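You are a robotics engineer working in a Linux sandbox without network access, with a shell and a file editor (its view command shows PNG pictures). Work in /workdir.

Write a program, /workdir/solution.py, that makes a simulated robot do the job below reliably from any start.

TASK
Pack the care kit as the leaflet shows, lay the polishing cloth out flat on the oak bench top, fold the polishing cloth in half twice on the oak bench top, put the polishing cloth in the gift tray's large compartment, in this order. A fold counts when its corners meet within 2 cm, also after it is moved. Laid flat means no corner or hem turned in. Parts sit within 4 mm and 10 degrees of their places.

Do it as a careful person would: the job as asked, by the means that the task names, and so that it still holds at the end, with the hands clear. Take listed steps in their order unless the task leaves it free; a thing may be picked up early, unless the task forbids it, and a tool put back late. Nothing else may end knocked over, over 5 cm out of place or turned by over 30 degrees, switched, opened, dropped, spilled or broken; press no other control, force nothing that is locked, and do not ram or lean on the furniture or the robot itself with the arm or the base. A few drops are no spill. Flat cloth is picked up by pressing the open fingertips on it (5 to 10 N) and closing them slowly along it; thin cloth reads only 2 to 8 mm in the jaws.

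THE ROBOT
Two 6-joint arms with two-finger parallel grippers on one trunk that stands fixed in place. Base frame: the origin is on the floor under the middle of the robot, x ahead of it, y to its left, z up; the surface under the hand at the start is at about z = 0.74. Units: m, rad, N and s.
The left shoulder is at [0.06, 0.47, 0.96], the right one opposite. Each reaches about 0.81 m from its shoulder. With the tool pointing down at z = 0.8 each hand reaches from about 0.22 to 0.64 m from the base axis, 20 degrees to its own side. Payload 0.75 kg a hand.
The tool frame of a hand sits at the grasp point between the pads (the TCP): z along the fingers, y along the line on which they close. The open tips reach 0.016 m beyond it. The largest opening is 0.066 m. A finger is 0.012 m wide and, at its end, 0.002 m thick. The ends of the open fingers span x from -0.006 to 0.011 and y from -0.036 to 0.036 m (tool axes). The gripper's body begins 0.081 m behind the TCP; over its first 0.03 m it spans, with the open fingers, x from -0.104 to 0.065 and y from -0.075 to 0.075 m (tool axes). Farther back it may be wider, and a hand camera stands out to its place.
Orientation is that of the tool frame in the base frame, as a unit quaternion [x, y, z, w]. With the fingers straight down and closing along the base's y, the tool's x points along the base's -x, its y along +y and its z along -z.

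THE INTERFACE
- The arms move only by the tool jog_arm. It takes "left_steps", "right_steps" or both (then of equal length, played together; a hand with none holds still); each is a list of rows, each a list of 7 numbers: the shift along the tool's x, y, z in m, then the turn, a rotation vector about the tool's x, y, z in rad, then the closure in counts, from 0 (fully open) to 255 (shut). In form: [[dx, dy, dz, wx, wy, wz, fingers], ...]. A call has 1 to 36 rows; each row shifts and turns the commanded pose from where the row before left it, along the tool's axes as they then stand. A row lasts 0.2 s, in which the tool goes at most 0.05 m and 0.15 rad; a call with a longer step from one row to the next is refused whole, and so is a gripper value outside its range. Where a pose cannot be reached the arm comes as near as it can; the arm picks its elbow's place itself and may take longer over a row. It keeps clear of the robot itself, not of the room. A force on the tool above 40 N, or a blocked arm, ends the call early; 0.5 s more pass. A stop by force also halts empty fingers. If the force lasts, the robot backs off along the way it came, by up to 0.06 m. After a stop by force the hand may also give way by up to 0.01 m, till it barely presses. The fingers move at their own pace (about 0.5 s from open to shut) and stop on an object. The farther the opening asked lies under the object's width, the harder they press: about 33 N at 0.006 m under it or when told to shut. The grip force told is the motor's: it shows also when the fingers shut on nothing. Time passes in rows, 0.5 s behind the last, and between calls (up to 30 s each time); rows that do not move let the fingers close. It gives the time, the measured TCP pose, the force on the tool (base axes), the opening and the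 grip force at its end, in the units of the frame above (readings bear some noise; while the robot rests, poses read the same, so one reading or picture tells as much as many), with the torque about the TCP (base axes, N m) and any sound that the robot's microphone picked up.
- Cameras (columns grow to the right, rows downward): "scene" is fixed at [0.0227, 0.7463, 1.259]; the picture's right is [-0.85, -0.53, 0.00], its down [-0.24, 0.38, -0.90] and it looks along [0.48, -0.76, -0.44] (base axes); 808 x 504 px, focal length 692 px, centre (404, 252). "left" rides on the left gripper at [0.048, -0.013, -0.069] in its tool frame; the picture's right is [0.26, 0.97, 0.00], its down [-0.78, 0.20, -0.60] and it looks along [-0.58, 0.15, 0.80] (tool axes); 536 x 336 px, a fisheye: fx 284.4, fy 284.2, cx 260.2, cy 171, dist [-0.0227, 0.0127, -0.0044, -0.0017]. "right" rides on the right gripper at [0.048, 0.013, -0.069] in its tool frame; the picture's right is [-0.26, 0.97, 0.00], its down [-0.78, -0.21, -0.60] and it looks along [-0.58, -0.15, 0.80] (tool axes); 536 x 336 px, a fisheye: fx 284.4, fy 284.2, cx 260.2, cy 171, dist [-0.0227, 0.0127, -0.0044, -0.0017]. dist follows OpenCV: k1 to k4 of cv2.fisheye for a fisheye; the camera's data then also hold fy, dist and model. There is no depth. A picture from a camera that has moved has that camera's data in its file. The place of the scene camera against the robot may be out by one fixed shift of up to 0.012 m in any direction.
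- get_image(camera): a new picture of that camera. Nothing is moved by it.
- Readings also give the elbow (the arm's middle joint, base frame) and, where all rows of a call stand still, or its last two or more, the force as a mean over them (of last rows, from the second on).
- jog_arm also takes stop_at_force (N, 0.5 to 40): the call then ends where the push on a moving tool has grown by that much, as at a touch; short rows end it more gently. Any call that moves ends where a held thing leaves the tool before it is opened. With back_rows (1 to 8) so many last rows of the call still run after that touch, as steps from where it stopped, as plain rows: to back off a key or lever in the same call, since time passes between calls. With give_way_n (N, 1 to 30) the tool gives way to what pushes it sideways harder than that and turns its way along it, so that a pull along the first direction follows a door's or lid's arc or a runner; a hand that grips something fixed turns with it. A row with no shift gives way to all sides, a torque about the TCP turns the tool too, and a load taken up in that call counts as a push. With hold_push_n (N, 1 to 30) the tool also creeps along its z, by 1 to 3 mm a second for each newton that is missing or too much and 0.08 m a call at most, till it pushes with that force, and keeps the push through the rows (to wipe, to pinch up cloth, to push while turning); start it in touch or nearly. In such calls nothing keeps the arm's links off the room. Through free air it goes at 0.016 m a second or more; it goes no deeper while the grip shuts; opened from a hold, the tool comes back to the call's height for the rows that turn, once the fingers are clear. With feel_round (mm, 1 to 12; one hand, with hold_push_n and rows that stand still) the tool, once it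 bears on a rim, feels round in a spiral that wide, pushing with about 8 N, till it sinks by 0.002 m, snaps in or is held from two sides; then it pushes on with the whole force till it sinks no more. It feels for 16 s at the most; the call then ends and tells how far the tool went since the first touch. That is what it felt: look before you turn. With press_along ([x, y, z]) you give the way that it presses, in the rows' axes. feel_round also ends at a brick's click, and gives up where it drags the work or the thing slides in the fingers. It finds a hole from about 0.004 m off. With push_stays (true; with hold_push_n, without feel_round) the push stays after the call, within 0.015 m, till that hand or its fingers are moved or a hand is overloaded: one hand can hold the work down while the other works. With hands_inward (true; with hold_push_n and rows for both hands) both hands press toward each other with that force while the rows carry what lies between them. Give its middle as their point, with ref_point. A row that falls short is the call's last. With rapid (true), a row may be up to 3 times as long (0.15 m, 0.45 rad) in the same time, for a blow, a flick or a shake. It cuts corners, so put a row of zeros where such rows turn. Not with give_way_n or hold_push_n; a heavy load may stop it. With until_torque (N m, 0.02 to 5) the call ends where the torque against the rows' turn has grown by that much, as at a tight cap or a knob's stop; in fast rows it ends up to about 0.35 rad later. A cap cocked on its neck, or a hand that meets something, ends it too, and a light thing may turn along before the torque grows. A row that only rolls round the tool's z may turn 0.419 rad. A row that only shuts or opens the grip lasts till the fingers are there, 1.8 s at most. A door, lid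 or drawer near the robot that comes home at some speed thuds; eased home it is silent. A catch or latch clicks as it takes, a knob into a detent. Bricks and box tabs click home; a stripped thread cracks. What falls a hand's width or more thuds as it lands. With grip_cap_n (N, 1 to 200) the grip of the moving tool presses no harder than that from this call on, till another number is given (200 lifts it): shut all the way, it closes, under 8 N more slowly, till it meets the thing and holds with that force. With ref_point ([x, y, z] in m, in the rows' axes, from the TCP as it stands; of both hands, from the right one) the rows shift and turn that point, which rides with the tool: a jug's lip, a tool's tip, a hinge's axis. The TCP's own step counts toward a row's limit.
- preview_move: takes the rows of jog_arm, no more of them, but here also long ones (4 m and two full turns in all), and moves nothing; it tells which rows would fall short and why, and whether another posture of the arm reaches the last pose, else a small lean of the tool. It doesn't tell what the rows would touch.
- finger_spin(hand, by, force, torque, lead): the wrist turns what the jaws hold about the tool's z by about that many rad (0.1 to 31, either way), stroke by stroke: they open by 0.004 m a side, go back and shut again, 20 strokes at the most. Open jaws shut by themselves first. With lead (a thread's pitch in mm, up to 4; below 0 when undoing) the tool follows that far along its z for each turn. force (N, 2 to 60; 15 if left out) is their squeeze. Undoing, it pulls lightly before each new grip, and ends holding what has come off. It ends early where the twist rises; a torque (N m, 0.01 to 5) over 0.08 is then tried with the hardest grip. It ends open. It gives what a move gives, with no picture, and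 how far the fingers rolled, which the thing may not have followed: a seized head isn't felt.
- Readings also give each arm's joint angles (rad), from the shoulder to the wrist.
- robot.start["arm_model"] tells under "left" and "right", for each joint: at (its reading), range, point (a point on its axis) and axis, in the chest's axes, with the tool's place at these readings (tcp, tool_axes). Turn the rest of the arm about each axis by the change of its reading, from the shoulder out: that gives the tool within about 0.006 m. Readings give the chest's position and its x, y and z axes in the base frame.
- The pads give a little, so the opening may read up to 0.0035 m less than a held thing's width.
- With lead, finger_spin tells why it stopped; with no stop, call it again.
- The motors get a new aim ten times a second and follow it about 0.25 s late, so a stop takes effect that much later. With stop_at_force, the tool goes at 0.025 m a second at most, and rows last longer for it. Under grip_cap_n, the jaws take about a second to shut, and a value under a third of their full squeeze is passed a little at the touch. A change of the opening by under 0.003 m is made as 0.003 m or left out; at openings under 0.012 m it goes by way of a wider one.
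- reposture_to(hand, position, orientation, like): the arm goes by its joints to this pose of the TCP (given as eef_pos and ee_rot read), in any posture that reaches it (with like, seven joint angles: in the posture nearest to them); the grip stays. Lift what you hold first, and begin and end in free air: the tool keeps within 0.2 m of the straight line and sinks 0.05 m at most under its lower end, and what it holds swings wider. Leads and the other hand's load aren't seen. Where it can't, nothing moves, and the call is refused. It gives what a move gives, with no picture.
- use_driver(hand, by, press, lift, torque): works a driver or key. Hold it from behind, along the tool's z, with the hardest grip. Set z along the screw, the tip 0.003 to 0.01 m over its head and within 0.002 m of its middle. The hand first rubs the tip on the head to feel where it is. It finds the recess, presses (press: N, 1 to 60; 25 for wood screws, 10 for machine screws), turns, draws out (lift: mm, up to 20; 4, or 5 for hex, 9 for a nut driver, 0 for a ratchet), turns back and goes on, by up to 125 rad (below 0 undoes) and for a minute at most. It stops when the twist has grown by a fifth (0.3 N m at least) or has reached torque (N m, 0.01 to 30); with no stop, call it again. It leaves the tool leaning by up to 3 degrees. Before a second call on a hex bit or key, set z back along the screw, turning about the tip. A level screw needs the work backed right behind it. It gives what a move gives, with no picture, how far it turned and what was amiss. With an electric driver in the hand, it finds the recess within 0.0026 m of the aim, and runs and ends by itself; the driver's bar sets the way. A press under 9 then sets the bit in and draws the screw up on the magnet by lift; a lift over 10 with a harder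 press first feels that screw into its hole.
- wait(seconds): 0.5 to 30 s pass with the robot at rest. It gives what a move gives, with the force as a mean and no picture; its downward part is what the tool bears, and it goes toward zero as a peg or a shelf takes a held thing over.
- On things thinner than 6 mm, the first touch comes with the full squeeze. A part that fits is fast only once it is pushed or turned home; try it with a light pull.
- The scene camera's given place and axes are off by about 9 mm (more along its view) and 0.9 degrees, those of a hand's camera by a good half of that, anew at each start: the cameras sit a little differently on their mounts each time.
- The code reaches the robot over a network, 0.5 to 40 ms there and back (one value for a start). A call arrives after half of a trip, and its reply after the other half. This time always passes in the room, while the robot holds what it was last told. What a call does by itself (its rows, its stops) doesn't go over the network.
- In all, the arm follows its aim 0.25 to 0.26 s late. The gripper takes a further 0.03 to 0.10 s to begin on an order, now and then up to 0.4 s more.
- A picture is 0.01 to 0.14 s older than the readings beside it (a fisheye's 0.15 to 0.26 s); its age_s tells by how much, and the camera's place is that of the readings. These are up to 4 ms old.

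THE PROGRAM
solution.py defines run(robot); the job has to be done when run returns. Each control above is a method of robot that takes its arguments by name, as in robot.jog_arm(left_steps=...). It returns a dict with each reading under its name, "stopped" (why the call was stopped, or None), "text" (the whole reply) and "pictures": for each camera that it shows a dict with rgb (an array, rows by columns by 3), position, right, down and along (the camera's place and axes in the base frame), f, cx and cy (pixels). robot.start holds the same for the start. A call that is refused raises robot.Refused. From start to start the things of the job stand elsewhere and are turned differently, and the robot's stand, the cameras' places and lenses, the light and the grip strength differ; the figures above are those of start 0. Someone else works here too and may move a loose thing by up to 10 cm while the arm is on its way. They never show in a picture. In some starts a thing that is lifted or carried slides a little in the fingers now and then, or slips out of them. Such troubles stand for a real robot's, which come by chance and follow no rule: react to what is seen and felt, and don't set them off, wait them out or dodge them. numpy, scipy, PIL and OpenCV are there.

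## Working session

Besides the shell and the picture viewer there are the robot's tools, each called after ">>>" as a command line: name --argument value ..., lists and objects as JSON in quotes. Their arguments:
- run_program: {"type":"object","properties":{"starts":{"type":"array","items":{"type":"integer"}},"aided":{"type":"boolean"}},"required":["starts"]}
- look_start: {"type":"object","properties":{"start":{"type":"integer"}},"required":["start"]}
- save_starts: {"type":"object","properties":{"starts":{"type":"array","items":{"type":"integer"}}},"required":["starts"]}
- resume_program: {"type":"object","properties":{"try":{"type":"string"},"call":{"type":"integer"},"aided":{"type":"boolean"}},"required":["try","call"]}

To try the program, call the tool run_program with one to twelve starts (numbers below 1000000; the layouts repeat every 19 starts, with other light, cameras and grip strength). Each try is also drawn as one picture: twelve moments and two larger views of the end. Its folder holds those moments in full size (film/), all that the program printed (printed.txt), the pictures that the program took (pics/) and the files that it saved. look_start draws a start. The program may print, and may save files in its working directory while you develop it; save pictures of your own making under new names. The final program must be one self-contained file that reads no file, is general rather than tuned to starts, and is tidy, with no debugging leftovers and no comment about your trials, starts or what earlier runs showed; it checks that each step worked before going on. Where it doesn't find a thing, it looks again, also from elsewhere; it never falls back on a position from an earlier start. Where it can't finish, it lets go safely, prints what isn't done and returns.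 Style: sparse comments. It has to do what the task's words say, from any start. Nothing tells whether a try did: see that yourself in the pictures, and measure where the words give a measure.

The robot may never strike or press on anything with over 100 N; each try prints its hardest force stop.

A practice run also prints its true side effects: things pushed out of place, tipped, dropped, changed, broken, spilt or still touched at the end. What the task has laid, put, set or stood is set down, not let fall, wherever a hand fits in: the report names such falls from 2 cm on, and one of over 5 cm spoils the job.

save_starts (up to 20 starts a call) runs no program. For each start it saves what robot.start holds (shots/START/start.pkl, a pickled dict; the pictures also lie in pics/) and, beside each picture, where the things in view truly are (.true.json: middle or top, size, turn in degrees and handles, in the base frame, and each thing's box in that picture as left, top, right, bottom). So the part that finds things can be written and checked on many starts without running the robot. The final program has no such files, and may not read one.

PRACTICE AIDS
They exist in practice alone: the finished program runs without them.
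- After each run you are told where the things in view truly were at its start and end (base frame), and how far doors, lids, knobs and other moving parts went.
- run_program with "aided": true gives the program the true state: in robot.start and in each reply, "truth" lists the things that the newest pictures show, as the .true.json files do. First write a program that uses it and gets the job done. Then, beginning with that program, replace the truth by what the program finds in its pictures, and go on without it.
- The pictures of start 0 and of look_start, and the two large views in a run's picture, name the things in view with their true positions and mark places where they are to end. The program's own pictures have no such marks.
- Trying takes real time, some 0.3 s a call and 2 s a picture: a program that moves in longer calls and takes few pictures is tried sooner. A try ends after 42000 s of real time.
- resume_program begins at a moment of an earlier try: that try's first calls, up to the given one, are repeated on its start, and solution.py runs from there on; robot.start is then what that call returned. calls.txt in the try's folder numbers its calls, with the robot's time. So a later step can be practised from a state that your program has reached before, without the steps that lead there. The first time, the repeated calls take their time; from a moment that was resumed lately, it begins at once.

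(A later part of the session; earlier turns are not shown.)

>>> run_program --starts '[0,1,2,3,4,5,6,7,8,9]' --aided true

```text
start 0: the program ran to its end; ended at 97 s after 71 calls; force stops 0; side effects: none; picture: runs/033_start0/film.png
truly, at the start (base frame, m): silver dip jar middle [0.445, 0.251, 0.772], turned 136.0 degrees; gem wash bottle middle [0.594, 0.18, 0.755], turned -173.0 degrees; rouge stick middle [0.316, 0.266, 0.78], turned 77.0 degrees; polish stick middle [0.387, 0.24, 0.78], turned 2.0 degrees; buffing block middle [0.367, 0.295, 0.771], turned 167.0 degrees; polishing cloth middle [0.572, -0.428, 0.759], its own corners [[0.676, -0.353, 0.781], [0.496, -0.334, 0.745], [0.464, -0.491, 0.745], [0.646, -0.5, 0.747]], 40% lying open; oak bench top top [0.645, 0.085, 0.74], turned -90.0 degrees; gift tray's large compartment top [0.396, 0.085, 0.745], turned -90.0 degrees; care goods board middle [0.44, 0.265, 0.744], turned -90.0 degrees; gift tray middle [0.43, 0.085, 0.753], turned -90.0 degrees; care kit leaflet middle [0.77, 0.198, 0.873], turned -87.0 degrees
truly, at the end (base frame, m): silver dip jar middle [0.445, 0.251, 0.772], turned 136.0 degrees; gem wash bottle middle [0.594, 0.18, 0.755], turned -173.0 degrees; rouge stick middle [0.316, 0.266, 0.78], turned 77.0 degrees; polish stick middle [0.387, 0.24, 0.78], turned 2.0 degrees; buffing block middle [0.367, 0.295, 0.771], turned 167.0 degrees; polishing cloth middle [0.572, -0.428, 0.759], its own corners [[0.676, -0.353, 0.781], [0.496, -0.334, 0.745], [0.464, -0.491, 0.745], [0.646, -0.5, 0.747]], 40% lying open; oak bench top top [0.645, 0.085, 0.74], turned -90.0 degrees; gift tray's large compartment top [0.396, 0.085, 0.745], turned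 -90.0 degrees; care goods board middle [0.44, 0.265, 0.744], turned -90.0 degrees; gift tray middle [0.43, 0.085, 0.753], turned -90.0 degrees; small basket middle [0.569, -0.426, 0.77], turned -102.0 degrees; care kit leaflet middle [0.77, 0.198, 0.873], turned -87.0 degrees

start 1: the program ran to its end; ended at 96 s after 71 calls; force stops 0; side effects: none; picture: runs/033_start1/film.png
truly, at the start (base frame, m): silver dip jar middle [0.44, 0.313, 0.769], turned 39.0 degrees; gem wash bottle middle [0.545, 0.292, 0.786], turned 25.0 degrees; rouge stick middle [0.502, 0.267, 0.78], turned -91.0 degrees; polish stick middle [0.381, 0.28, 0.78], turned 82.0 degrees; buffing block middle [0.295, 0.286, 0.771], turned -71.0 degrees; polishing cloth middle [0.577, -0.387, 0.759], its own corners [[0.698, -0.346, 0.781], [0.531, -0.275, 0.745], [0.455, -0.415, 0.745], [0.626, -0.478, 0.747]], 41% lying open; oak bench top top [0.645, 0.085, 0.74], turned -90.0 degrees; gift tray's large compartment top [0.396, 0.085, 0.745], turned -90.0 degrees; gift tray middle [0.43, 0.085, 0.753], turned -90.0 degrees; care goods board middle [0.435, 0.267, 0.744], turned -91.0 degrees; small basket middle [0.574, -0.384, 0.77], turned -119.0 degrees
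truly, at the end (base frame, m): silver dip jar middle [0.44, 0.313, 0.769], turned 39.0 degrees; gem wash bottle middle [0.545, 0.292, 0.786], turned 25.0 degrees; rouge stick middle [0.502, 0.267, 0.78], turned -91.0 degrees; polish stick middle [0.381, 0.28, 0.78], turned 82.0 degrees; buffing block middle [0.295, 0.286, 0.771], turned -71.0 degrees; polishing cloth middle [0.577, -0.387, 0.759], its own corners [[0.698, -0.346, 0.781], [0.531, -0.275, 0.745], [0.455, -0.415, 0.745], [0.626, -0.478, 0.747]], 41% lying open; oak bench top top [0.645, 0.085, 0.74], turned -90.0 degrees; gift tray's large compartment top [0.396, 0.085, 0.745], turned -90.0 degrees; care goods board middle [0.435, 0.267, 0.744], turned -91.0 degrees; gift tray middle [0.43, 0.085, 0.753], turned -90.0 degrees; small basket middle [0.574, -0.384, 0.77], turned -119.0 degrees; care kit leaflet middle [0.764, 0.177, 0.873], turned -80.0 degrees; teal t-shirt middle [0.627, 0.63, 0.766], its own corners (two of the hem, then the upper outer ends) [[0.604, 0.685, 0.746], [0.651, 0.66, 0.742], [0.593, 0.621, 0.741], [0.773, 0.632, 0.747]], the middle of its top edge [0.665, 0.591, 0.742], 20% lying open

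start 2: the program ran to its end; ended at 96 s after 71 calls; force stops 0; side effects: none; picture: runs/033_start2/film.png
truly, at the start (base frame, m): silver dip jar middle [0.404, 0.24, 0.772], turned 163.0 degrees; gem wash bottle middle [0.562, 0.265, 0.786], turned -90.0 degrees; rouge stick middle [0.507, 0.265, 0.78], turned -90.0 degrees; polish stick middle [0.352, 0.351, 0.75], turned -180.0 degrees; buffing block middle [0.305, 0.242, 0.771], turned -4.0 degrees; polishing cloth middle [0.484, -0.341, 0.759], its own corners [[0.559, -0.238, 0.781], [0.382, -0.275, 0.745], [0.4, -0.434, 0.745], [0.576, -0.387, 0.747]], 41% lying open; oak bench top top [0.645, 0.085, 0.74], turned -90.0 degrees; gift tray's large compartment top [0.396, 0.085, 0.745], turned -90.0 degrees; gift tray middle [0.43, 0.085, 0.753], turned -90.0 degrees; care goods board middle [0.44, 0.265, 0.744], turned -90.0 degrees; small basket middle [0.48, -0.34, 0.77], turned -84.0 degrees
truly, at the end (base frame, m): silver dip jar middle [0.404, 0.24, 0.772], turned 163.0 degrees; gem wash bottle middle [0.562, 0.265, 0.786], turned -90.0 degrees; rouge stick middle [0.507, 0.265, 0.78], turned -90.0 degrees; polish stick middle [0.352, 0.351, 0.75], turned -180.0 degrees; buffing block middle [0.305, 0.242, 0.771], turned -4.0 degrees; polishing cloth middle [0.484, -0.341, 0.759], its own corners [[0.559, -0.238, 0.781], [0.382, -0.275, 0.745], [0.4, -0.434, 0.745], [0.576, -0.387, 0.747]], 41% lying open; oak bench top top [0.645, 0.085, 0.74], turned -90.0 degrees; gift tray's large compartment top [0.396, 0.085, 0.745], turned -90.0 degrees; care goods board middle [0.44, 0.265, 0.744], turned -90.0 degrees; gift tray middle [0.43, 0.085, 0.753], turned -90.0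 degrees; small basket middle [0.48, -0.34, 0.77], turned -84.0 degrees; teal t-shirt middle [0.627, 0.63, 0.766], its own corners (two of the hem, then the upper outer ends) [[0.604, 0.685, 0.746], [0.651, 0.66, 0.742], [0.593, 0.621, 0.741], [0.773, 0.632, 0.747]], the middle of its top edge [0.665, 0.591, 0.742], 20% lying open

start 3: the program ran to its end; ended at 104 s after 71 calls; force stops 0; side effects: none; picture: runs/033_start3/film.png
truly, at the start (base frame, m): silver dip jar middle [0.446, 0.293, 0.772], turned 47.0 degrees; gem wash bottle middle [0.625, 0.213, 0.778], turned 59.0 degrees; rouge stick middle [0.556, 0.27, 0.78], turned -42.0 degrees; polish stick middle [0.342, 0.206, 0.77], turned -174.0 degrees; buffing block middle [0.355, 0.333, 0.751], turned 110.0 degrees; polishing cloth middle [0.482, -0.459, 0.759], its own corners [[0.591, -0.393, 0.781], [0.413, -0.36, 0.745], [0.369, -0.514, 0.745], [0.55, -0.537, 0.747]], 40% lying open; oak bench top top [0.645, 0.085, 0.74], turned -90.0 degrees; gift tray's large compartment top [0.396, 0.085, 0.745], turned -90.0 degrees; gift tray middle [0.43, 0.085, 0.753], turned -90.0 degrees; small basket middle [0.479, -0.457, 0.77], turned -106.0 degrees; teal t-shirt middle [0.627, 0.63, 0.766], its own corners (two of the hem, then the upper outer ends) [[0.604, 0.685, 0.746], [0.651, 0.66, 0.742], [0.593, 0.621, 0.741], [0.773, 0.632, 0.747]], the middle of its top edge [0.665, 0.591, 0.742], 20% lying open
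truly, at the end (base frame, m): silver dip jar middle [0.446, 0.293, 0.772], turned 47.0 degrees; gem wash bottle middle [0.625, 0.213, 0.778], turned 59.0 degrees; rouge stick middle [0.556, 0.27, 0.78], turned -42.0 degrees; polish stick middle [0.342, 0.206, 0.77], turned -174.0 degrees; buffing block middle [0.355, 0.333, 0.751], turned 110.0 degrees; polishing cloth middle [0.482, -0.459, 0.759], its own corners [[0.591, -0.393, 0.781], [0.413, -0.36, 0.745], [0.369, -0.514, 0.745], [0.55, -0.537, 0.747]], 40% lying open; oak bench top top [0.645, 0.085, 0.74], turned -90.0 degrees; gift tray's large compartment top [0.396, 0.085, 0.745], turned -90.0 degrees; care goods board middle [0.44, 0.265, 0.744], turned -90.0 degrees; gift tray middle [0.43, 0.085, 0.753], turned -90.0 degrees; small basket middle [0.479, -0.457, 0.77], turned -106.0 degrees

start 4: the program ran to its end; ended at 100 s after 71 calls; force stops 0; side effects: none; picture: runs/033_start4/film.png
truly, at the start (base frame, m): silver dip jar middle [0.443, 0.265, 0.772], turned -90.0 degrees; gem wash bottle middle [0.636, 0.238, 0.755], turned 85.0 degrees; rouge stick middle [0.386, 0.287, 0.78], turned -91.0 degrees; polish stick middle [0.538, 0.344, 0.75], turned -180.0 degrees; buffing block middle [0.326, 0.265, 0.771], turned -90.0 degrees; polishing cloth middle [0.523, -0.386, 0.759], its own corners [[0.632, -0.319, 0.781], [0.454, -0.287, 0.745], [0.411, -0.441, 0.745], [0.592, -0.463, 0.747]], 40% lying open; oak bench top top [0.645, 0.085, 0.74], turned -90.0 degrees; gift tray's large compartment top [0.396, 0.085, 0.745], turned -90.0 degrees; gift tray middle [0.43, 0.085, 0.753], turned -90.0 degrees; care goods board middle [0.44, 0.265, 0.744], turned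 -90.0 degrees; small basket middle [0.52, -0.384, 0.77], turned -106.0 degrees
truly, at the end (base frame, m): silver dip jar middle [0.443, 0.265, 0.772], turned -90.0 degrees; gem wash bottle middle [0.636, 0.238, 0.755], turned 85.0 degrees; rouge stick middle [0.386, 0.287, 0.78], turned -91.0 degrees; polish stick middle [0.538, 0.344, 0.75], turned -180.0 degrees; buffing block middle [0.326, 0.265, 0.771], turned -90.0 degrees; polishing cloth middle [0.523, -0.386, 0.759], its own corners [[0.632, -0.319, 0.781], [0.454, -0.287, 0.745], [0.411, -0.441, 0.745], [0.592, -0.463, 0.747]], 40% lying open; oak bench top top [0.645, 0.085, 0.74], turned -90.0 degrees; gift tray's large compartment top [0.396, 0.085, 0.745], turned -90.0 degrees; care goods board middle [0.44, 0.265, 0.744], turned -90.0 degrees; care kit leaflet middle [0.778, 0.16, 0.873], turned -102.0 degrees; gift tray middle [0.43, 0.085, 0.753], turned -90.0 degrees; teal t-shirt middle [0.627, 0.63, 0.766], its own corners (two of the hem, then the upper outer ends) [[0.604, 0.685, 0.746], [0.651, 0.66, 0.742], [0.593, 0.621, 0.741], [0.773, 0.632, 0.747]], the middle of its top edge [0.665, 0.591, 0.742], 20% lying open; small basket middle [0.52, -0.384, 0.77], turned -106.0 degrees

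start 5: the program ran to its end; ended at 97 s after 71 calls; force stops 0; side effects: none; picture: runs/033_start5/film.png
truly, at the start (base frame, m): silver dip jar middle [0.326, 0.266, 0.772], turned 96.0 degrees; gem wash bottle middle [0.583, 0.298, 0.786], turned 19.0 degrees; rouge stick middle [0.394, 0.249, 0.78], turned 176.0 degrees; polish stick middle [0.406, 0.348, 0.75], turned 2.0 degrees; buffing block middle [0.524, 0.285, 0.771], turned 37.0 degrees; polishing cloth middle [0.583, -0.443, 0.759], its own corners [[0.709, -0.42, 0.781], [0.555, -0.325, 0.745], [0.458, -0.453, 0.745], [0.619, -0.54, 0.747]], 41% lying open; oak bench top top [0.645, 0.085, 0.74], turned -90.0 degrees; gift tray's large compartment top [0.396, 0.085, 0.745], turned -90.0 degrees; care goods board middle [0.453, 0.269, 0.744], turned -88.0 degrees; gift tray middle [0.43, 0.085, 0.753], turned -90.0 degrees; care kit leaflet middle [0.785, 0.101, 0.873], turned -94.0 degrees
truly, at the end (base frame, m): silver dip jar middle [0.326, 0.266, 0.772], turned 96.0 degrees; gem wash bottle middle [0.583, 0.298, 0.786], turned 19.0 degrees; rouge stick middle [0.394, 0.249, 0.78], turned 176.0 degrees; polish stick middle [0.406, 0.348, 0.75], turned 2.0 degrees; buffing block middle [0.524, 0.285, 0.771], turned 37.0 degrees; polishing cloth middle [0.583, -0.443, 0.759], its own corners [[0.709, -0.42, 0.781], [0.555, -0.325, 0.745], [0.458, -0.453, 0.745], [0.619, -0.54, 0.747]], 41% lying open; gift tray's large compartment top [0.396, 0.085, 0.745], turned -90.0 degrees; care goods board middle [0.453, 0.269, 0.744], turned -88.0 degrees; gift tray middle [0.43, 0.085, 0.753], turned -90.0 degrees; small basket middle [0.581, -0.44, 0.77], turned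 -127.0 degrees; teal t-shirt middle [0.627, 0.63, 0.766], its own corners (two of the hem, then the upper outer ends) [[0.604, 0.685, 0.746], [0.651, 0.66, 0.742], [0.593, 0.621, 0.741], [0.773, 0.632, 0.747]], the middle of its top edge [0.665, 0.591, 0.742], 20% lying open; care kit leaflet middle [0.785, 0.101, 0.873], turned -94.0 degrees

start 6: the program ran to its end; ended at 95 s after 71 calls; force stops 0; side effects: none; picture: runs/033_start6/film.png
truly, at the start (base frame, m): silver dip jar middle [0.398, 0.268, 0.772], turned -91.0 degrees; gem wash bottle middle [0.582, 0.235, 0.757], turned -102.0 degrees; rouge stick middle [0.452, 0.318, 0.772], turned 114.0 degrees; polish stick middle [0.323, 0.208, 0.768], turned 129.0 degrees; buffing block middle [0.283, 0.32, 0.768], turned -52.0 degrees; polishing cloth middle [0.525, -0.379, 0.759], its own corners [[0.608, -0.282, 0.781], [0.429, -0.306, 0.745], [0.435, -0.466, 0.745], [0.614, -0.431, 0.747]], 40% lying open; oak bench top top [0.595, 0.085, 0.74], turned -90.0 degrees; gift tray's large compartment top [0.346, 0.085, 0.745], turned -90.0 degrees; gift tray middle [0.38, 0.085, 0.753], turned -90.0 degrees; care goods board middle [0.394, 0.268, 0.744], turned -91.0 degrees; care kit leaflet middle [0.736, 0.131, 0.873], turned -79.0 degrees; small basket middle [0.522, -0.378, 0.77], turned -88.0 degrees
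truly, at the end (base frame, m): silver dip jar middle [0.398, 0.268, 0.772], turned -91.0 degrees; gem wash bottle middle [0.582, 0.235, 0.757], turned -102.0 degrees; rouge stick middle [0.452, 0.318, 0.772], turned 114.0 degrees; polish stick middle [0.323, 0.208, 0.768], turned 129.0 degrees; buffing block middle [0.283, 0.32, 0.768], turned -52.0 degrees; polishing cloth middle [0.525, -0.379, 0.759], its own corners [[0.608, -0.282, 0.781], [0.429, -0.306, 0.745], [0.435, -0.466, 0.745], [0.614, -0.431, 0.747]], 40% lying open; oak bench top top [0.595, 0.085, 0.74], turned -90.0 degrees; gift tray's large compartment top [0.346, 0.085, 0.745], turned -90.0 degrees; care goods board middle [0.394, 0.268, 0.744], turned -91.0 degrees; gift tray middle [0.38, 0.085, 0.753], turned -90.0 degrees; small basket middle [0.522, -0.378, 0.77], turned -88.0 degrees; care kit leaflet middle [0.736, 0.131, 0.873], turned -79.0 degrees

start 7: the program ran to its end; ended at 97 s after 71 calls; force stops 0; side effects: none; picture: runs/033_start7/film.png
truly, at the start (base frame, m): silver dip jar middle [0.443, 0.265, 0.772], turned -90.0 degrees; gem wash bottle middle [0.558, 0.294, 0.786], turned 25.0 degrees; rouge stick middle [0.544, 0.214, 0.772], turned -174.0 degrees; polish stick middle [0.38, 0.206, 0.77], turned 6.0 degrees; buffing block middle [0.326, 0.265, 0.771], turned -90.0 degrees; polishing cloth middle [0.691, -0.315, 0.759], its own corners [[0.796, -0.241, 0.781], [0.616, -0.22, 0.745], [0.582, -0.377, 0.745], [0.764, -0.387, 0.747]], 40% lying open; oak bench top top [0.645, 0.085, 0.74], turned -90.0 degrees; gift tray's large compartment top [0.396, 0.085, 0.745], turned -90.0 degrees; teal t-shirt middle [0.627, 0.63, 0.766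], its own corners (two of the hem, then the upper outer ends) [[0.604, 0.685, 0.746], [0.651, 0.66, 0.742], [0.593, 0.621, 0.741], [0.773, 0.632, 0.747]], the middle of its top edge [0.665, 0.591, 0.742], 20% lying open; gift tray middle [0.43, 0.085, 0.753], turned -90.0 degrees
truly, at the end (base frame, m): silver dip jar middle [0.443, 0.265, 0.772], turned -90.0 degrees; gem wash bottle middle [0.558, 0.294, 0.786], turned 25.0 degrees; rouge stick middle [0.544, 0.214, 0.772], turned -174.0 degrees; polish stick middle [0.38, 0.206, 0.77], turned 6.0 degrees; buffing block middle [0.326, 0.265, 0.771], turned -90.0 degrees; polishing cloth middle [0.691, -0.315, 0.759], its own corners [[0.796, -0.241, 0.781], [0.616, -0.22, 0.745], [0.582, -0.377, 0.745], [0.764, -0.387, 0.747]], 40% lying open; oak bench top top [0.645, 0.085, 0.74], turned -90.0 degrees; gift tray's large compartment top [0.396, 0.085, 0.745], turned -90.0 degrees; care goods board middle [0.44, 0.265, 0.744], turned -90.0 degrees; gift tray middle [0.43, 0.085, 0.753], turned -90.0 degrees; care kit leaflet middle [0.776, 0.091, 0.873], turned -93.0 degrees

start 8: the program ran to its end; ended at 102 s after 71 calls; force stops 0; side effects: none; picture: runs/033_start8/film.png
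truly, at the start (base frame, m): silver dip jar middle [0.456, 0.273, 0.772], turned -86.0 degrees; gem wash bottle middle [0.516, 0.283, 0.786], turned 179.0 degrees; rouge stick middle [0.637, 0.207, 0.75], turned -170.0 degrees; polish stick middle [0.403, 0.286, 0.78], turned 180.0 degrees; buffing block middle [0.294, 0.279, 0.769], turned -131.0 degrees; polishing cloth middle [0.633, -0.456, 0.759], its own corners [[0.699, -0.346, 0.781], [0.526, -0.401, 0.745], [0.559, -0.557, 0.745], [0.73, -0.493, 0.747]], 40% lying open; oak bench top top [0.645, 0.085, 0.74], turned -90.0 degrees; gift tray's large compartment top [0.395, 0.085, 0.745], turned -90.0 degrees; teal t-shirt middle [0.627, 0.63, 0.766], its own corners (two of the hem, then the upper outer ends) [[0.604, 0.685, 0.746], [0.651, 0.66, 0.742], [0.593, 0.621, 0.741], [0.773, 0.632, 0.747]], the middle of its top edge [0.665, 0.591, 0.742], 20% lying open; gift tray middle [0.43, 0.085, 0.753], turned -90.0 degrees
truly, at the end (base frame, m): silver dip jar middle [0.456, 0.273, 0.772], turned -86.0 degrees; gem wash bottle middle [0.516, 0.283, 0.786], turned 179.0 degrees; rouge stick middle [0.637, 0.207, 0.75], turned -170.0 degrees; polish stick middle [0.403, 0.286, 0.78], turned 180.0 degrees; buffing block middle [0.294, 0.279, 0.769], turned -131.0 degrees; polishing cloth middle [0.633, -0.456, 0.759], its own corners [[0.699, -0.346, 0.781], [0.526, -0.401, 0.745], [0.559, -0.557, 0.745], [0.73, -0.493, 0.747]], 40% lying open; oak bench top top [0.645, 0.085, 0.74], turned -90.0 degrees; gift tray's large compartment top [0.395, 0.085, 0.745], turned -90.0 degrees; care goods board middle [0.453, 0.272, 0.744], turned -86.0 degrees; gift tray middle [0.43, 0.085, 0.753], turned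 -90.0 degrees; small basket middle [0.63, -0.456, 0.77], turned -78.0 degrees; teal t-shirt middle [0.627, 0.63, 0.766], its own corners (two of the hem, then the upper outer ends) [[0.604, 0.685, 0.746], [0.651, 0.66, 0.742], [0.593, 0.621, 0.741], [0.773, 0.632, 0.747]], the middle of its top edge [0.665, 0.591, 0.742], 20% lying open; care kit leaflet middle [0.79, 0.037, 0.873], turned -80.0 degrees

start 9: the program ran to its end; ended at 96 s after 71 calls; force stops 0; side effects: none; picture: runs/033_start9/film.png
truly, at the start (base frame, m): silver dip jar middle [0.3, 0.265, 0.772], turned 167.0 degrees; gem wash bottle middle [0.578, 0.233, 0.786], turned 119.0 degrees; rouge stick middle [0.497, 0.294, 0.78], turned 12.0 degrees; polish stick middle [0.57, 0.353, 0.75], turned 1.0 degrees; buffing block middle [0.378, 0.333, 0.751], turned -90.0 degrees; polishing cloth middle [0.506, -0.325, 0.759], its own corners [[0.587, -0.226, 0.781], [0.408, -0.253, 0.745], [0.416, -0.413, 0.745], [0.595, -0.376, 0.747]], 40% lying open; oak bench top top [0.645, 0.085, 0.74], turned -90.0 degrees; gift tray's large compartment top [0.395, 0.085, 0.745], turned -90.0 degrees; gift tray middle [0.43, 0.085, 0.753], turned -90.0 degrees; care goods board middle [0.44, 0.265, 0.744], turned -90.0 degrees; small basket middle [0.502, -0.324, 0.77], turned -87.0 degrees; care kit leaflet middle [0.78, 0.054, 0.873], turned -105.0 degrees
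truly, at the end (base frame, m): silver dip jar middle [0.3, 0.265, 0.772], turned 167.0 degrees; gem wash bottle middle [0.578, 0.233, 0.786], turned 119.0 degrees; rouge stick middle [0.497, 0.294, 0.78], turned 12.0 degrees; polish stick middle [0.57, 0.353, 0.75], turned 1.0 degrees; buffing block middle [0.378, 0.333, 0.751], turned -90.0 degrees; polishing cloth middle [0.506, -0.325, 0.759], its own corners [[0.587, -0.226, 0.781], [0.408, -0.253, 0.745], [0.416, -0.413, 0.745], [0.595, -0.376, 0.747]], 40% lying open; oak bench top top [0.645, 0.085, 0.74], turned -90.0 degrees; gift tray's large compartment top [0.395, 0.085, 0.745], turned -90.0 degrees; care goods board middle [0.44, 0.265, 0.744], turned -90.0 degrees; gift tray middle [0.43, 0.085, 0.753], turned -90.0 degrees; teal t-shirt middle [0.627, 0.631, 0.766], its own corners (two of the hem, then the upper outer ends) [[0.604, 0.686, 0.746], [0.65, 0.66, 0.742], [0.593, 0.621, 0.741], [0.773, 0.632, 0.747]], the middle of its top edge [0.665, 0.591, 0.742], 20% lying open; care kit leaflet middle [0.78, 0.054, 0.873], turned -105.0 degrees; small basket middle [0.502, -0.324, 0.77], turned -87.0 degrees
```

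```bash
cd /workdir && ls && wc -l src/*.py dev/*.py && ls runs | tail -20
```

```text
build.py
crop.py
dev
last.sh
mont.py
pics
runs
shots
solution.py
src
start0
tmp
   159 src/a_geom.py
   178 src/b_view.py
   158 src/c_arm.py
   146 src/d_rig.py
   155 src/e_tray.py
    68 src/f_survey.py
   111 src/k_outline.py
   350 src/l_folder.py
    62 dev/ba1.py
    53 dev/ba2.py
    17 dev/c1.py
    17 dev/collect.py
    21 dev/common.py
   133 dev/common_old.py
    24 dev/dry.py
    15 dev/f1.py
    55 dev/f2.py
    14 dev/h1.py
  1325 dev/kit.py
    29 dev/lag.py
    18 dev/o1.py
    14 dev/off.py
    27 dev/rec.py
    16 dev/t1.py
    12 dev/t2.py
  3177 total
023_start0
024_start0
025_start0
026_start0
027_start0
028_start0
029_start0
030_start0
031_start0
032_start0
033_start0
033_start1
033_start2
033_start3
033_start4
033_start5
033_start6
033_start7
033_start8
033_start9
```

```bash
cd /workdir && cat src/a_geom.py src/b_view.py
```

```text
"""Pack the care kit, then spread the polishing cloth, fold it twice and put it in the tray."""
import copy
import functools
import itertools
import math

import cv2
import numpy as np
from scipy import ndimage
from scipy.optimize import least_squares
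from scipy.spatial.transform import Rotation

UP = np.array([0.0, 0.0, 1.0])
BENCH_Z = 0.74
OPEN = 0.066
TIP = 0.016


def unit(v):
    v = np.asarray(v, float)
    return v / np.maximum(np.linalg.norm(v, axis=-1, keepdims=True), 1e-12)


def norm(v):
    return float(np.linalg.norm(v))


def wrap(a):
    return (a + math.pi) % (2 * math.pi) - math.pi


def rot(v):
    return cv2.Rodrigues(np.asarray(v, float))[0]


def rotvec(R):
    return Rotation.from_matrix(R).as_rotvec()


def rx(a):
    c, s = math.cos(a), math.sin(a)
    return np.array([[1, 0, 0], [0, c, -s], [0, s, c]])


def ry(a):
    c, s = math.cos(a), math.sin(a)
    return np.array([[c, 0, s], [0, 1, 0], [-s, 0, c]])


def rz(a):
    c, s = math.cos(a), math.sin(a)
    return np.array([[c, -s, 0], [s, c, 0], [0, 0, 1]])


def heading(a):
    return np.array([math.cos(a), math.sin(a), 0.0])


def bearing(v):
    return math.atan2(v[1], v[0])


def at(xy, z):
    return np.array([xy[0], xy[1], z], float)


def angle(a, b):
    return math.acos(float(np.clip(unit(a) @ unit(b), -1, 1)))


def swing(a, b):
    """The smallest rotation that takes direction a to direction b."""
    return rot(unit(np.cross(a, b)) * angle(a, b))


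def downward(yaw, lean=0.0, toward=None):
    """Fingers down, camera looking along yaw, the fingers leant to point toward a bearing."""
    toward = yaw if toward is None else toward
    return rot(np.cross(heading(toward), UP) * lean) @ rz(yaw) @ np.diag([-1.0, 1.0, -1.0])


def blend(R0, R1, share):
    return R0 @ rot(rotvec(R0.T @ R1) * share)


class Solid:
    """A box, rounded about its z axis by a radius; with no width of its own it is a cylinder."""

    def __init__(self, centre, R, half, radius=0.0):
        self.centre, self.R, self.half, self.radius = np.array(centre, float), R, np.array(half, float), radius

    def gaps(self, points):
        x, y, z = (np.abs((points - self.centre) @ self.R) - self.half).T
        side = np.hypot(np.maximum(x, 0), np.maximum(y, 0)) + np.minimum(np.maximum(x, y), 0) - self.radius
        return np.hypot(np.maximum(side, 0), np.maximum(z, 0)) + np.minimum(np.maximum(side, z), 0)


def walls(centre, yaw, half, height, thickness):
    """The four walls of an open box on the bench."""
    return [Solid(at(centre, BENCH_Z + height / 2) + heading(yaw + k * math.pi / 2) * (half[k % 2] - thickness / 2),
                  rz(yaw + k * math.pi / 2), (thickness / 2, half[1 - k % 2], height / 2)) for k in range(4)]


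class Chain:
    """Kinematics of one arm: waist, shoulder, elbow, forearm roll, wrist pitch, wrist roll."""
    TOOL = np.array([[0.0, 0, 1], [0, 1, 0], [-1, 0, 0]])
    USED = [0, 1, 3, 4, 5, 6]

    def __init__(self, model, chest):
        pts = np.array(model["point"])
        s = math.copysign(1.0, model["axis"][0][2])
        self.sign = np.array([s, 1, 1, s, 1, s])
        self.limits = np.array(model["range"])[self.USED]
        self.shoulder = pts[1] + chest
        self.upper, self.fore = norm(pts[3] - pts[1]), norm(pts[5] - pts[3])
        self.span = self.upper + self.fore - 0.003
        self.hand = norm(np.array(model["tcp"]) - pts[5])
        self.crook = angle(pts[3] - pts[1], UP) - model["at"][1]

    def joints(self, reading):
        return np.array(reading)[self.USED] * self.sign

    def links(self, q):
        """Points on the joints' axes, the axes, and the tool's pose."""
        waist = rz(q[0])
        elbow = self.shoulder + self.upper * (waist @ ry(q[1] + self.crook))[:, 2]
        fore = waist @ ry(q[1] + q[2] - math.pi / 2) @ rx(q[3])
        wrist = elbow + self.fore * fore[:, 0]
        R = fore @ ry(q[4]) @ rx(q[5]) @ self.TOOL
        points = np.array([self.shoulder, self.shoulder, elbow, wrist, wrist, wrist])
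        axes = np.array([UP, waist[:, 1], waist[:, 1], fore[:, 0], fore[:, 1], R[:, 2]])
        return points, axes, wrist + self.hand * R[:, 2], R

    def pose(self, q):
        return self.links(q)[2:]

    def jacobian(self, q):
        points, axes, p, _ = self.links(q)
        return np.vstack([np.cross(axes, p - points).T, axes.T])

    def solve(self, p, R, near=None, slack=0.0):
        """Joint angles for a tool pose, or None where it is out of reach."""
        w = p - self.hand * R[:, 2] - self.shoulder
        d, a, b = norm(w), self.upper, self.fore
        if not 0.12 < d < self.span - slack:
            return None
        q0 = bearing(w)
        first = math.atan2(math.hypot(w[0], w[1]), w[2]) - math.acos((a * a + d * d - b * b) / (2 * a * d))
        second = first + math.pi - math.acos((a * a + b * b - d * d) / (2 * a * b))
        q1 = first - self.crook
        M = (rz(q0) @ ry(second - math.pi / 2)).T @ R @ self.TOOL.T
        pitch = math.acos(max(-1.0, min(1.0, M[0, 0])))
        roll, spin = math.atan2(M[1, 0], -M[2, 0]), math.atan2(M[0, 1], M[0, 2])
        options = [np.array([q0, q1, second - q1, roll, pitch, spin]),
                   np.array([q0, q1, second - q1, wrap(roll + math.pi), -pitch, wrap(spin + math.pi)])]
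        q = min(options, key=lambda o: abs(o[3] - (0.0 if near is None else near[3])))
        margin = 0.02 + 5 * slack
        inside = np.all(q > self.limits[:, 0] + margin) and np.all(q < self.limits[:, 1] - margin)
        return q if inside else None


class Lens:
    """Maps between pixels and directions in a camera's axes."""

    def __init__(self, picture):
        self.f = np.array([picture["f"], picture.get("fy", picture["f"])], float)
        self.centre = np.array([picture["cx"], picture["cy"]], float)
        self.dist = np.array(picture["dist"], float) if picture.get("model") == "fisheye" else None
        self.shape = np.shape(picture["rgb"])[:2]
        self.grid = self.rays(np.dstack(np.meshgrid(np.arange(self.shape[1]), np.arange(self.shape[0]))))

    def stretch(self, theta):
        t, k = np.minimum(theta, 1.3) ** 2, self.dist
        return 1 + t * (k[0] + t * (k[1] + t * (k[2] + t * k[3])))

    def pixels(self, points):
        if self.dist is None:
            return points[..., :2] / np.maximum(points[..., 2:], 1e-3) * self.f + self.centre
        r = np.maximum(np.hypot(points[..., 0], points[..., 1]), 1e-9)
        theta = np.arctan2(r, points[..., 2])
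        return points[..., :2] * (theta * self.stretch(theta) / r)[..., None] * self.f + self.centre

    def rays(self, pixels):
        m = (np.asarray(pixels, float) - self.centre) / self.f
        r = np.maximum(np.linalg.norm(m, axis=-1, keepdims=True), 1e-9)
        theta = np.arctan(r) if self.dist is None else r
        if self.dist is not None:
            for _ in range(6):
                theta = r / self.stretch(theta)
        return np.concatenate([m / r * np.sin(theta), np.cos(theta)], -1)


def sample(image, uv, mode=cv2.INTER_LINEAR):
    """The image's values at any array of pixel places."""
    flat = np.asarray(uv, np.float32).reshape(-1, 2)
    padded = np.vstack([flat, np.zeros((1024 - len(flat) % 1024, 2), np.float32)])
    values = cv2.remap(image, padded.reshape(-1, 1024, 2), None, mode)
    return values.reshape((-1,) + image.shape[2:])[:len(flat)].reshape(np.shape(uv)[:-1] + image.shape[2:])


def is_wood(c):
    r, g, b = c[..., 0], c[..., 1], c[..., 2]
    return (r > 1.65 * b) & (g > 0.56 * r) & (g < 0.86 * r) & (g > 1.2 * b) & (r > 55)


def is_tray(c):
    r, g, b = c[..., 0], c[..., 1], c[..., 2]
    return (b > 1.15 * r + 3) & (b > 1.0 * g) & (b < 1.4 * g) & (g > 1.1 * r) & (r > 0.42 * b)


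def finger_section(width, side, depth):
    """The corners of a finger's cross-section at a depth from its tip, in tool axes."""
    near, far = 0.0084 + 0.208 * depth, -0.0013 - 0.345 * depth
    inner, outer = width / 2 - 0.0004 + 0.095 * depth, width / 2 + 0.0013 + 0.4 * depth
    return np.array([[x, side * y, TIP - depth] for x in (near, far) for y in (inner, outer)])


def finger_edges(width):
    """Points, directions and outward normals along the fingers' outline as their camera sees it."""
    rows = []
    for side in (-1, 1):
        tip, back = finger_section(width, side, 0.0), finger_section(width, side, 0.03)
        for a, b, out, count in ((tip[1], back[1], [1, side, 0], 14), (tip[2], back[2], [-0.3, -side, 0], 14),
                                 (tip[0], tip[2], [0, -side, 0.3], 6)):
            rows += [(a + (b - a) * t, b - a, out) for t in np.linspace(0.12, 0.88, count)]
    return tuple(np.array(rows, float).transpose(1, 0, 2))


class View:
    """A picture with the best known pose of the camera that took it."""

    def __init__(self, picture, lens, arm=None):
        self.lens, self.arm = lens, arm
        self.rgb = np.asarray(picture["rgb"], np.float32)
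        if arm is None:
            self.c = np.array(picture["position"], float)
            self.R = np.column_stack([picture[k] for k in ("right", "down", "along")])
            self.rgb = self.rgb * self.gains(np.ones(3, np.float32))
            self.clear = np.ones(lens.shape, np.uint8)
        else:
            self.q, self.width = arm.q.copy(), arm.width
            arm.gains = self.gains(arm.gains)
            self.rgb = self.rgb * arm.gains
            self.update()

    def gains(self, before):
        """Channel gains that give the bench its usual colour."""
        coarse = self.rgb[::4, ::4]
        wood = coarse[is_wood(coarse * before) & (coarse[..., 0] > 90)]
        if len(wood) < 400:
            return before
        level = np.percentile(wood[:, 0], 70)
        return (np.array([175, 125, 76]) / np.median(wood / wood[:, :1], 0) / level).astype(np.float32)

    def update(self):
        self.c, self.R = self.arm.camera(self.q)
        self.clear = self.arm.clear_pixels(self.width)

    def pixels(self, points, pose=None):
        c, R = pose or (self.c, self.R)
        return self.lens.pixels((np.asarray(points) - c) @ R)

    def rays(self, uv):
        return self.lens.rays(uv) @ self.R.T

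    def on_plane(self, uv, z):
        d = self.rays(uv)
        return self.c + d * ((z - self.c[2]) / np.minimum(d[..., 2:], -0.02))

    def sees(self, points):
        return sample(self.clear, self.pixels(points), cv2.INTER_NEAREST) > 0

    def normals(self, points, along, outward, pose=None):
        uv = self.pixels(points, pose)
        t = unit(self.pixels(points + 1e-4 * unit(along), pose) - uv)
        n = np.stack([-t[..., 1], t[..., 0]], -1)
        out = self.pixels(points + 1e-4 * unit(outward), pose) - uv
        return uv, n * np.sign((out * n).sum(-1, keepdims=True))

    def find_edges(self, uv, n, reach, level, accept, clear=None):
        """Looks along each normal for a rise of `level`; gives which were found, and where."""
        steps = np.arange(-reach - 3, reach + 3.1, 0.5)
        places = uv[:, None] + n[:, None] * steps[:, None]
        colours = sample(self.rgb, places, cv2.INTER_CUBIC)
        free = sample(self.clear if clear is None else clear, places, cv2.INTER_NEAREST) > 0
        values = level(colours)
        rise, steps = values[:, 8:-4] - values[:, 4:-8], steps[6:-6]
        good = accept(colours[:, 1:-11], colours[:, 11:-1], rise) & free[:, 1:-11] & free[:, 11:-1]
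        good &= (rise >= np.roll(rise, 1, 1)) & (rise > np.roll(rise, -1, 1))
        good[:, [0, -1]] = False
        k = np.argmax(good * rise * np.exp(-(steps / reach) ** 2), 1).clip(1, len(steps) - 2)
        i = np.arange(len(k))
        a, b, c = rise[i, k - 1], rise[i, k], rise[i, k + 1]
        shift = steps[k] + 0.25 * (a - c) / np.minimum(a - 2 * b + c, -1e-3)
        return good[i, k], uv + n * shift[:, None]


class Plan:
    """A grid over part of the bench, to lay pictures out on."""

    def __init__(self, low, high, cell):
        self.low, self.cell = np.array(low, float), cell
        self.xy = np.dstack(np.meshgrid(*[np.arange(a, b, cell) for a, b in zip(low, high)]))
        self.shape = self.xy.shape[:2]

    def lay(self, view, z):
        """A view's colours on the plane at height z, and where it sees that plane."""
        uv = view.pixels(np.dstack([self.xy, np.full(self.shape, z)]))
        return sample(view.rgb, uv), sample(view.clear, uv, cv2.INTER_NEAREST) > 0

    def cells(self, points):
        return (np.asarray(points)[..., :2] - self.low) / self.cell

    def places(self, cells):
        return self.low + np.asarray(cells) * self.cell

    def fill(self, polygon):
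        mask = np.zeros(self.shape, np.uint8)
        return cv2.fillPoly(mask, [np.round(self.cells(polygon) * 8).astype(np.int32)], 1, shift=3) > 0


def disc(radius):
    return cv2.getStructuringElement(cv2.MORPH_ELLIPSE, (2 * radius + 1,) * 2)


def morph(mask, operation, radius):
    return cv2.morphologyEx(mask.astype(np.uint8), operation, disc(radius)) > 0


def largest(mask):
    count, labels, stats, _ = cv2.connectedComponentsWithStats(mask.astype(np.uint8))
    return labels == 1 + np.argmax(stats[1:, cv2.CC_STAT_AREA]) if count > 1 else mask > 0


def rectangle(centre, yaw, half):
    signs = np.array([[-1, -1], [1, -1], [1, 1], [-1, 1]])
    return np.asarray(centre)[:2] + (signs * half) @ rz(yaw)[:2, :2].T
```

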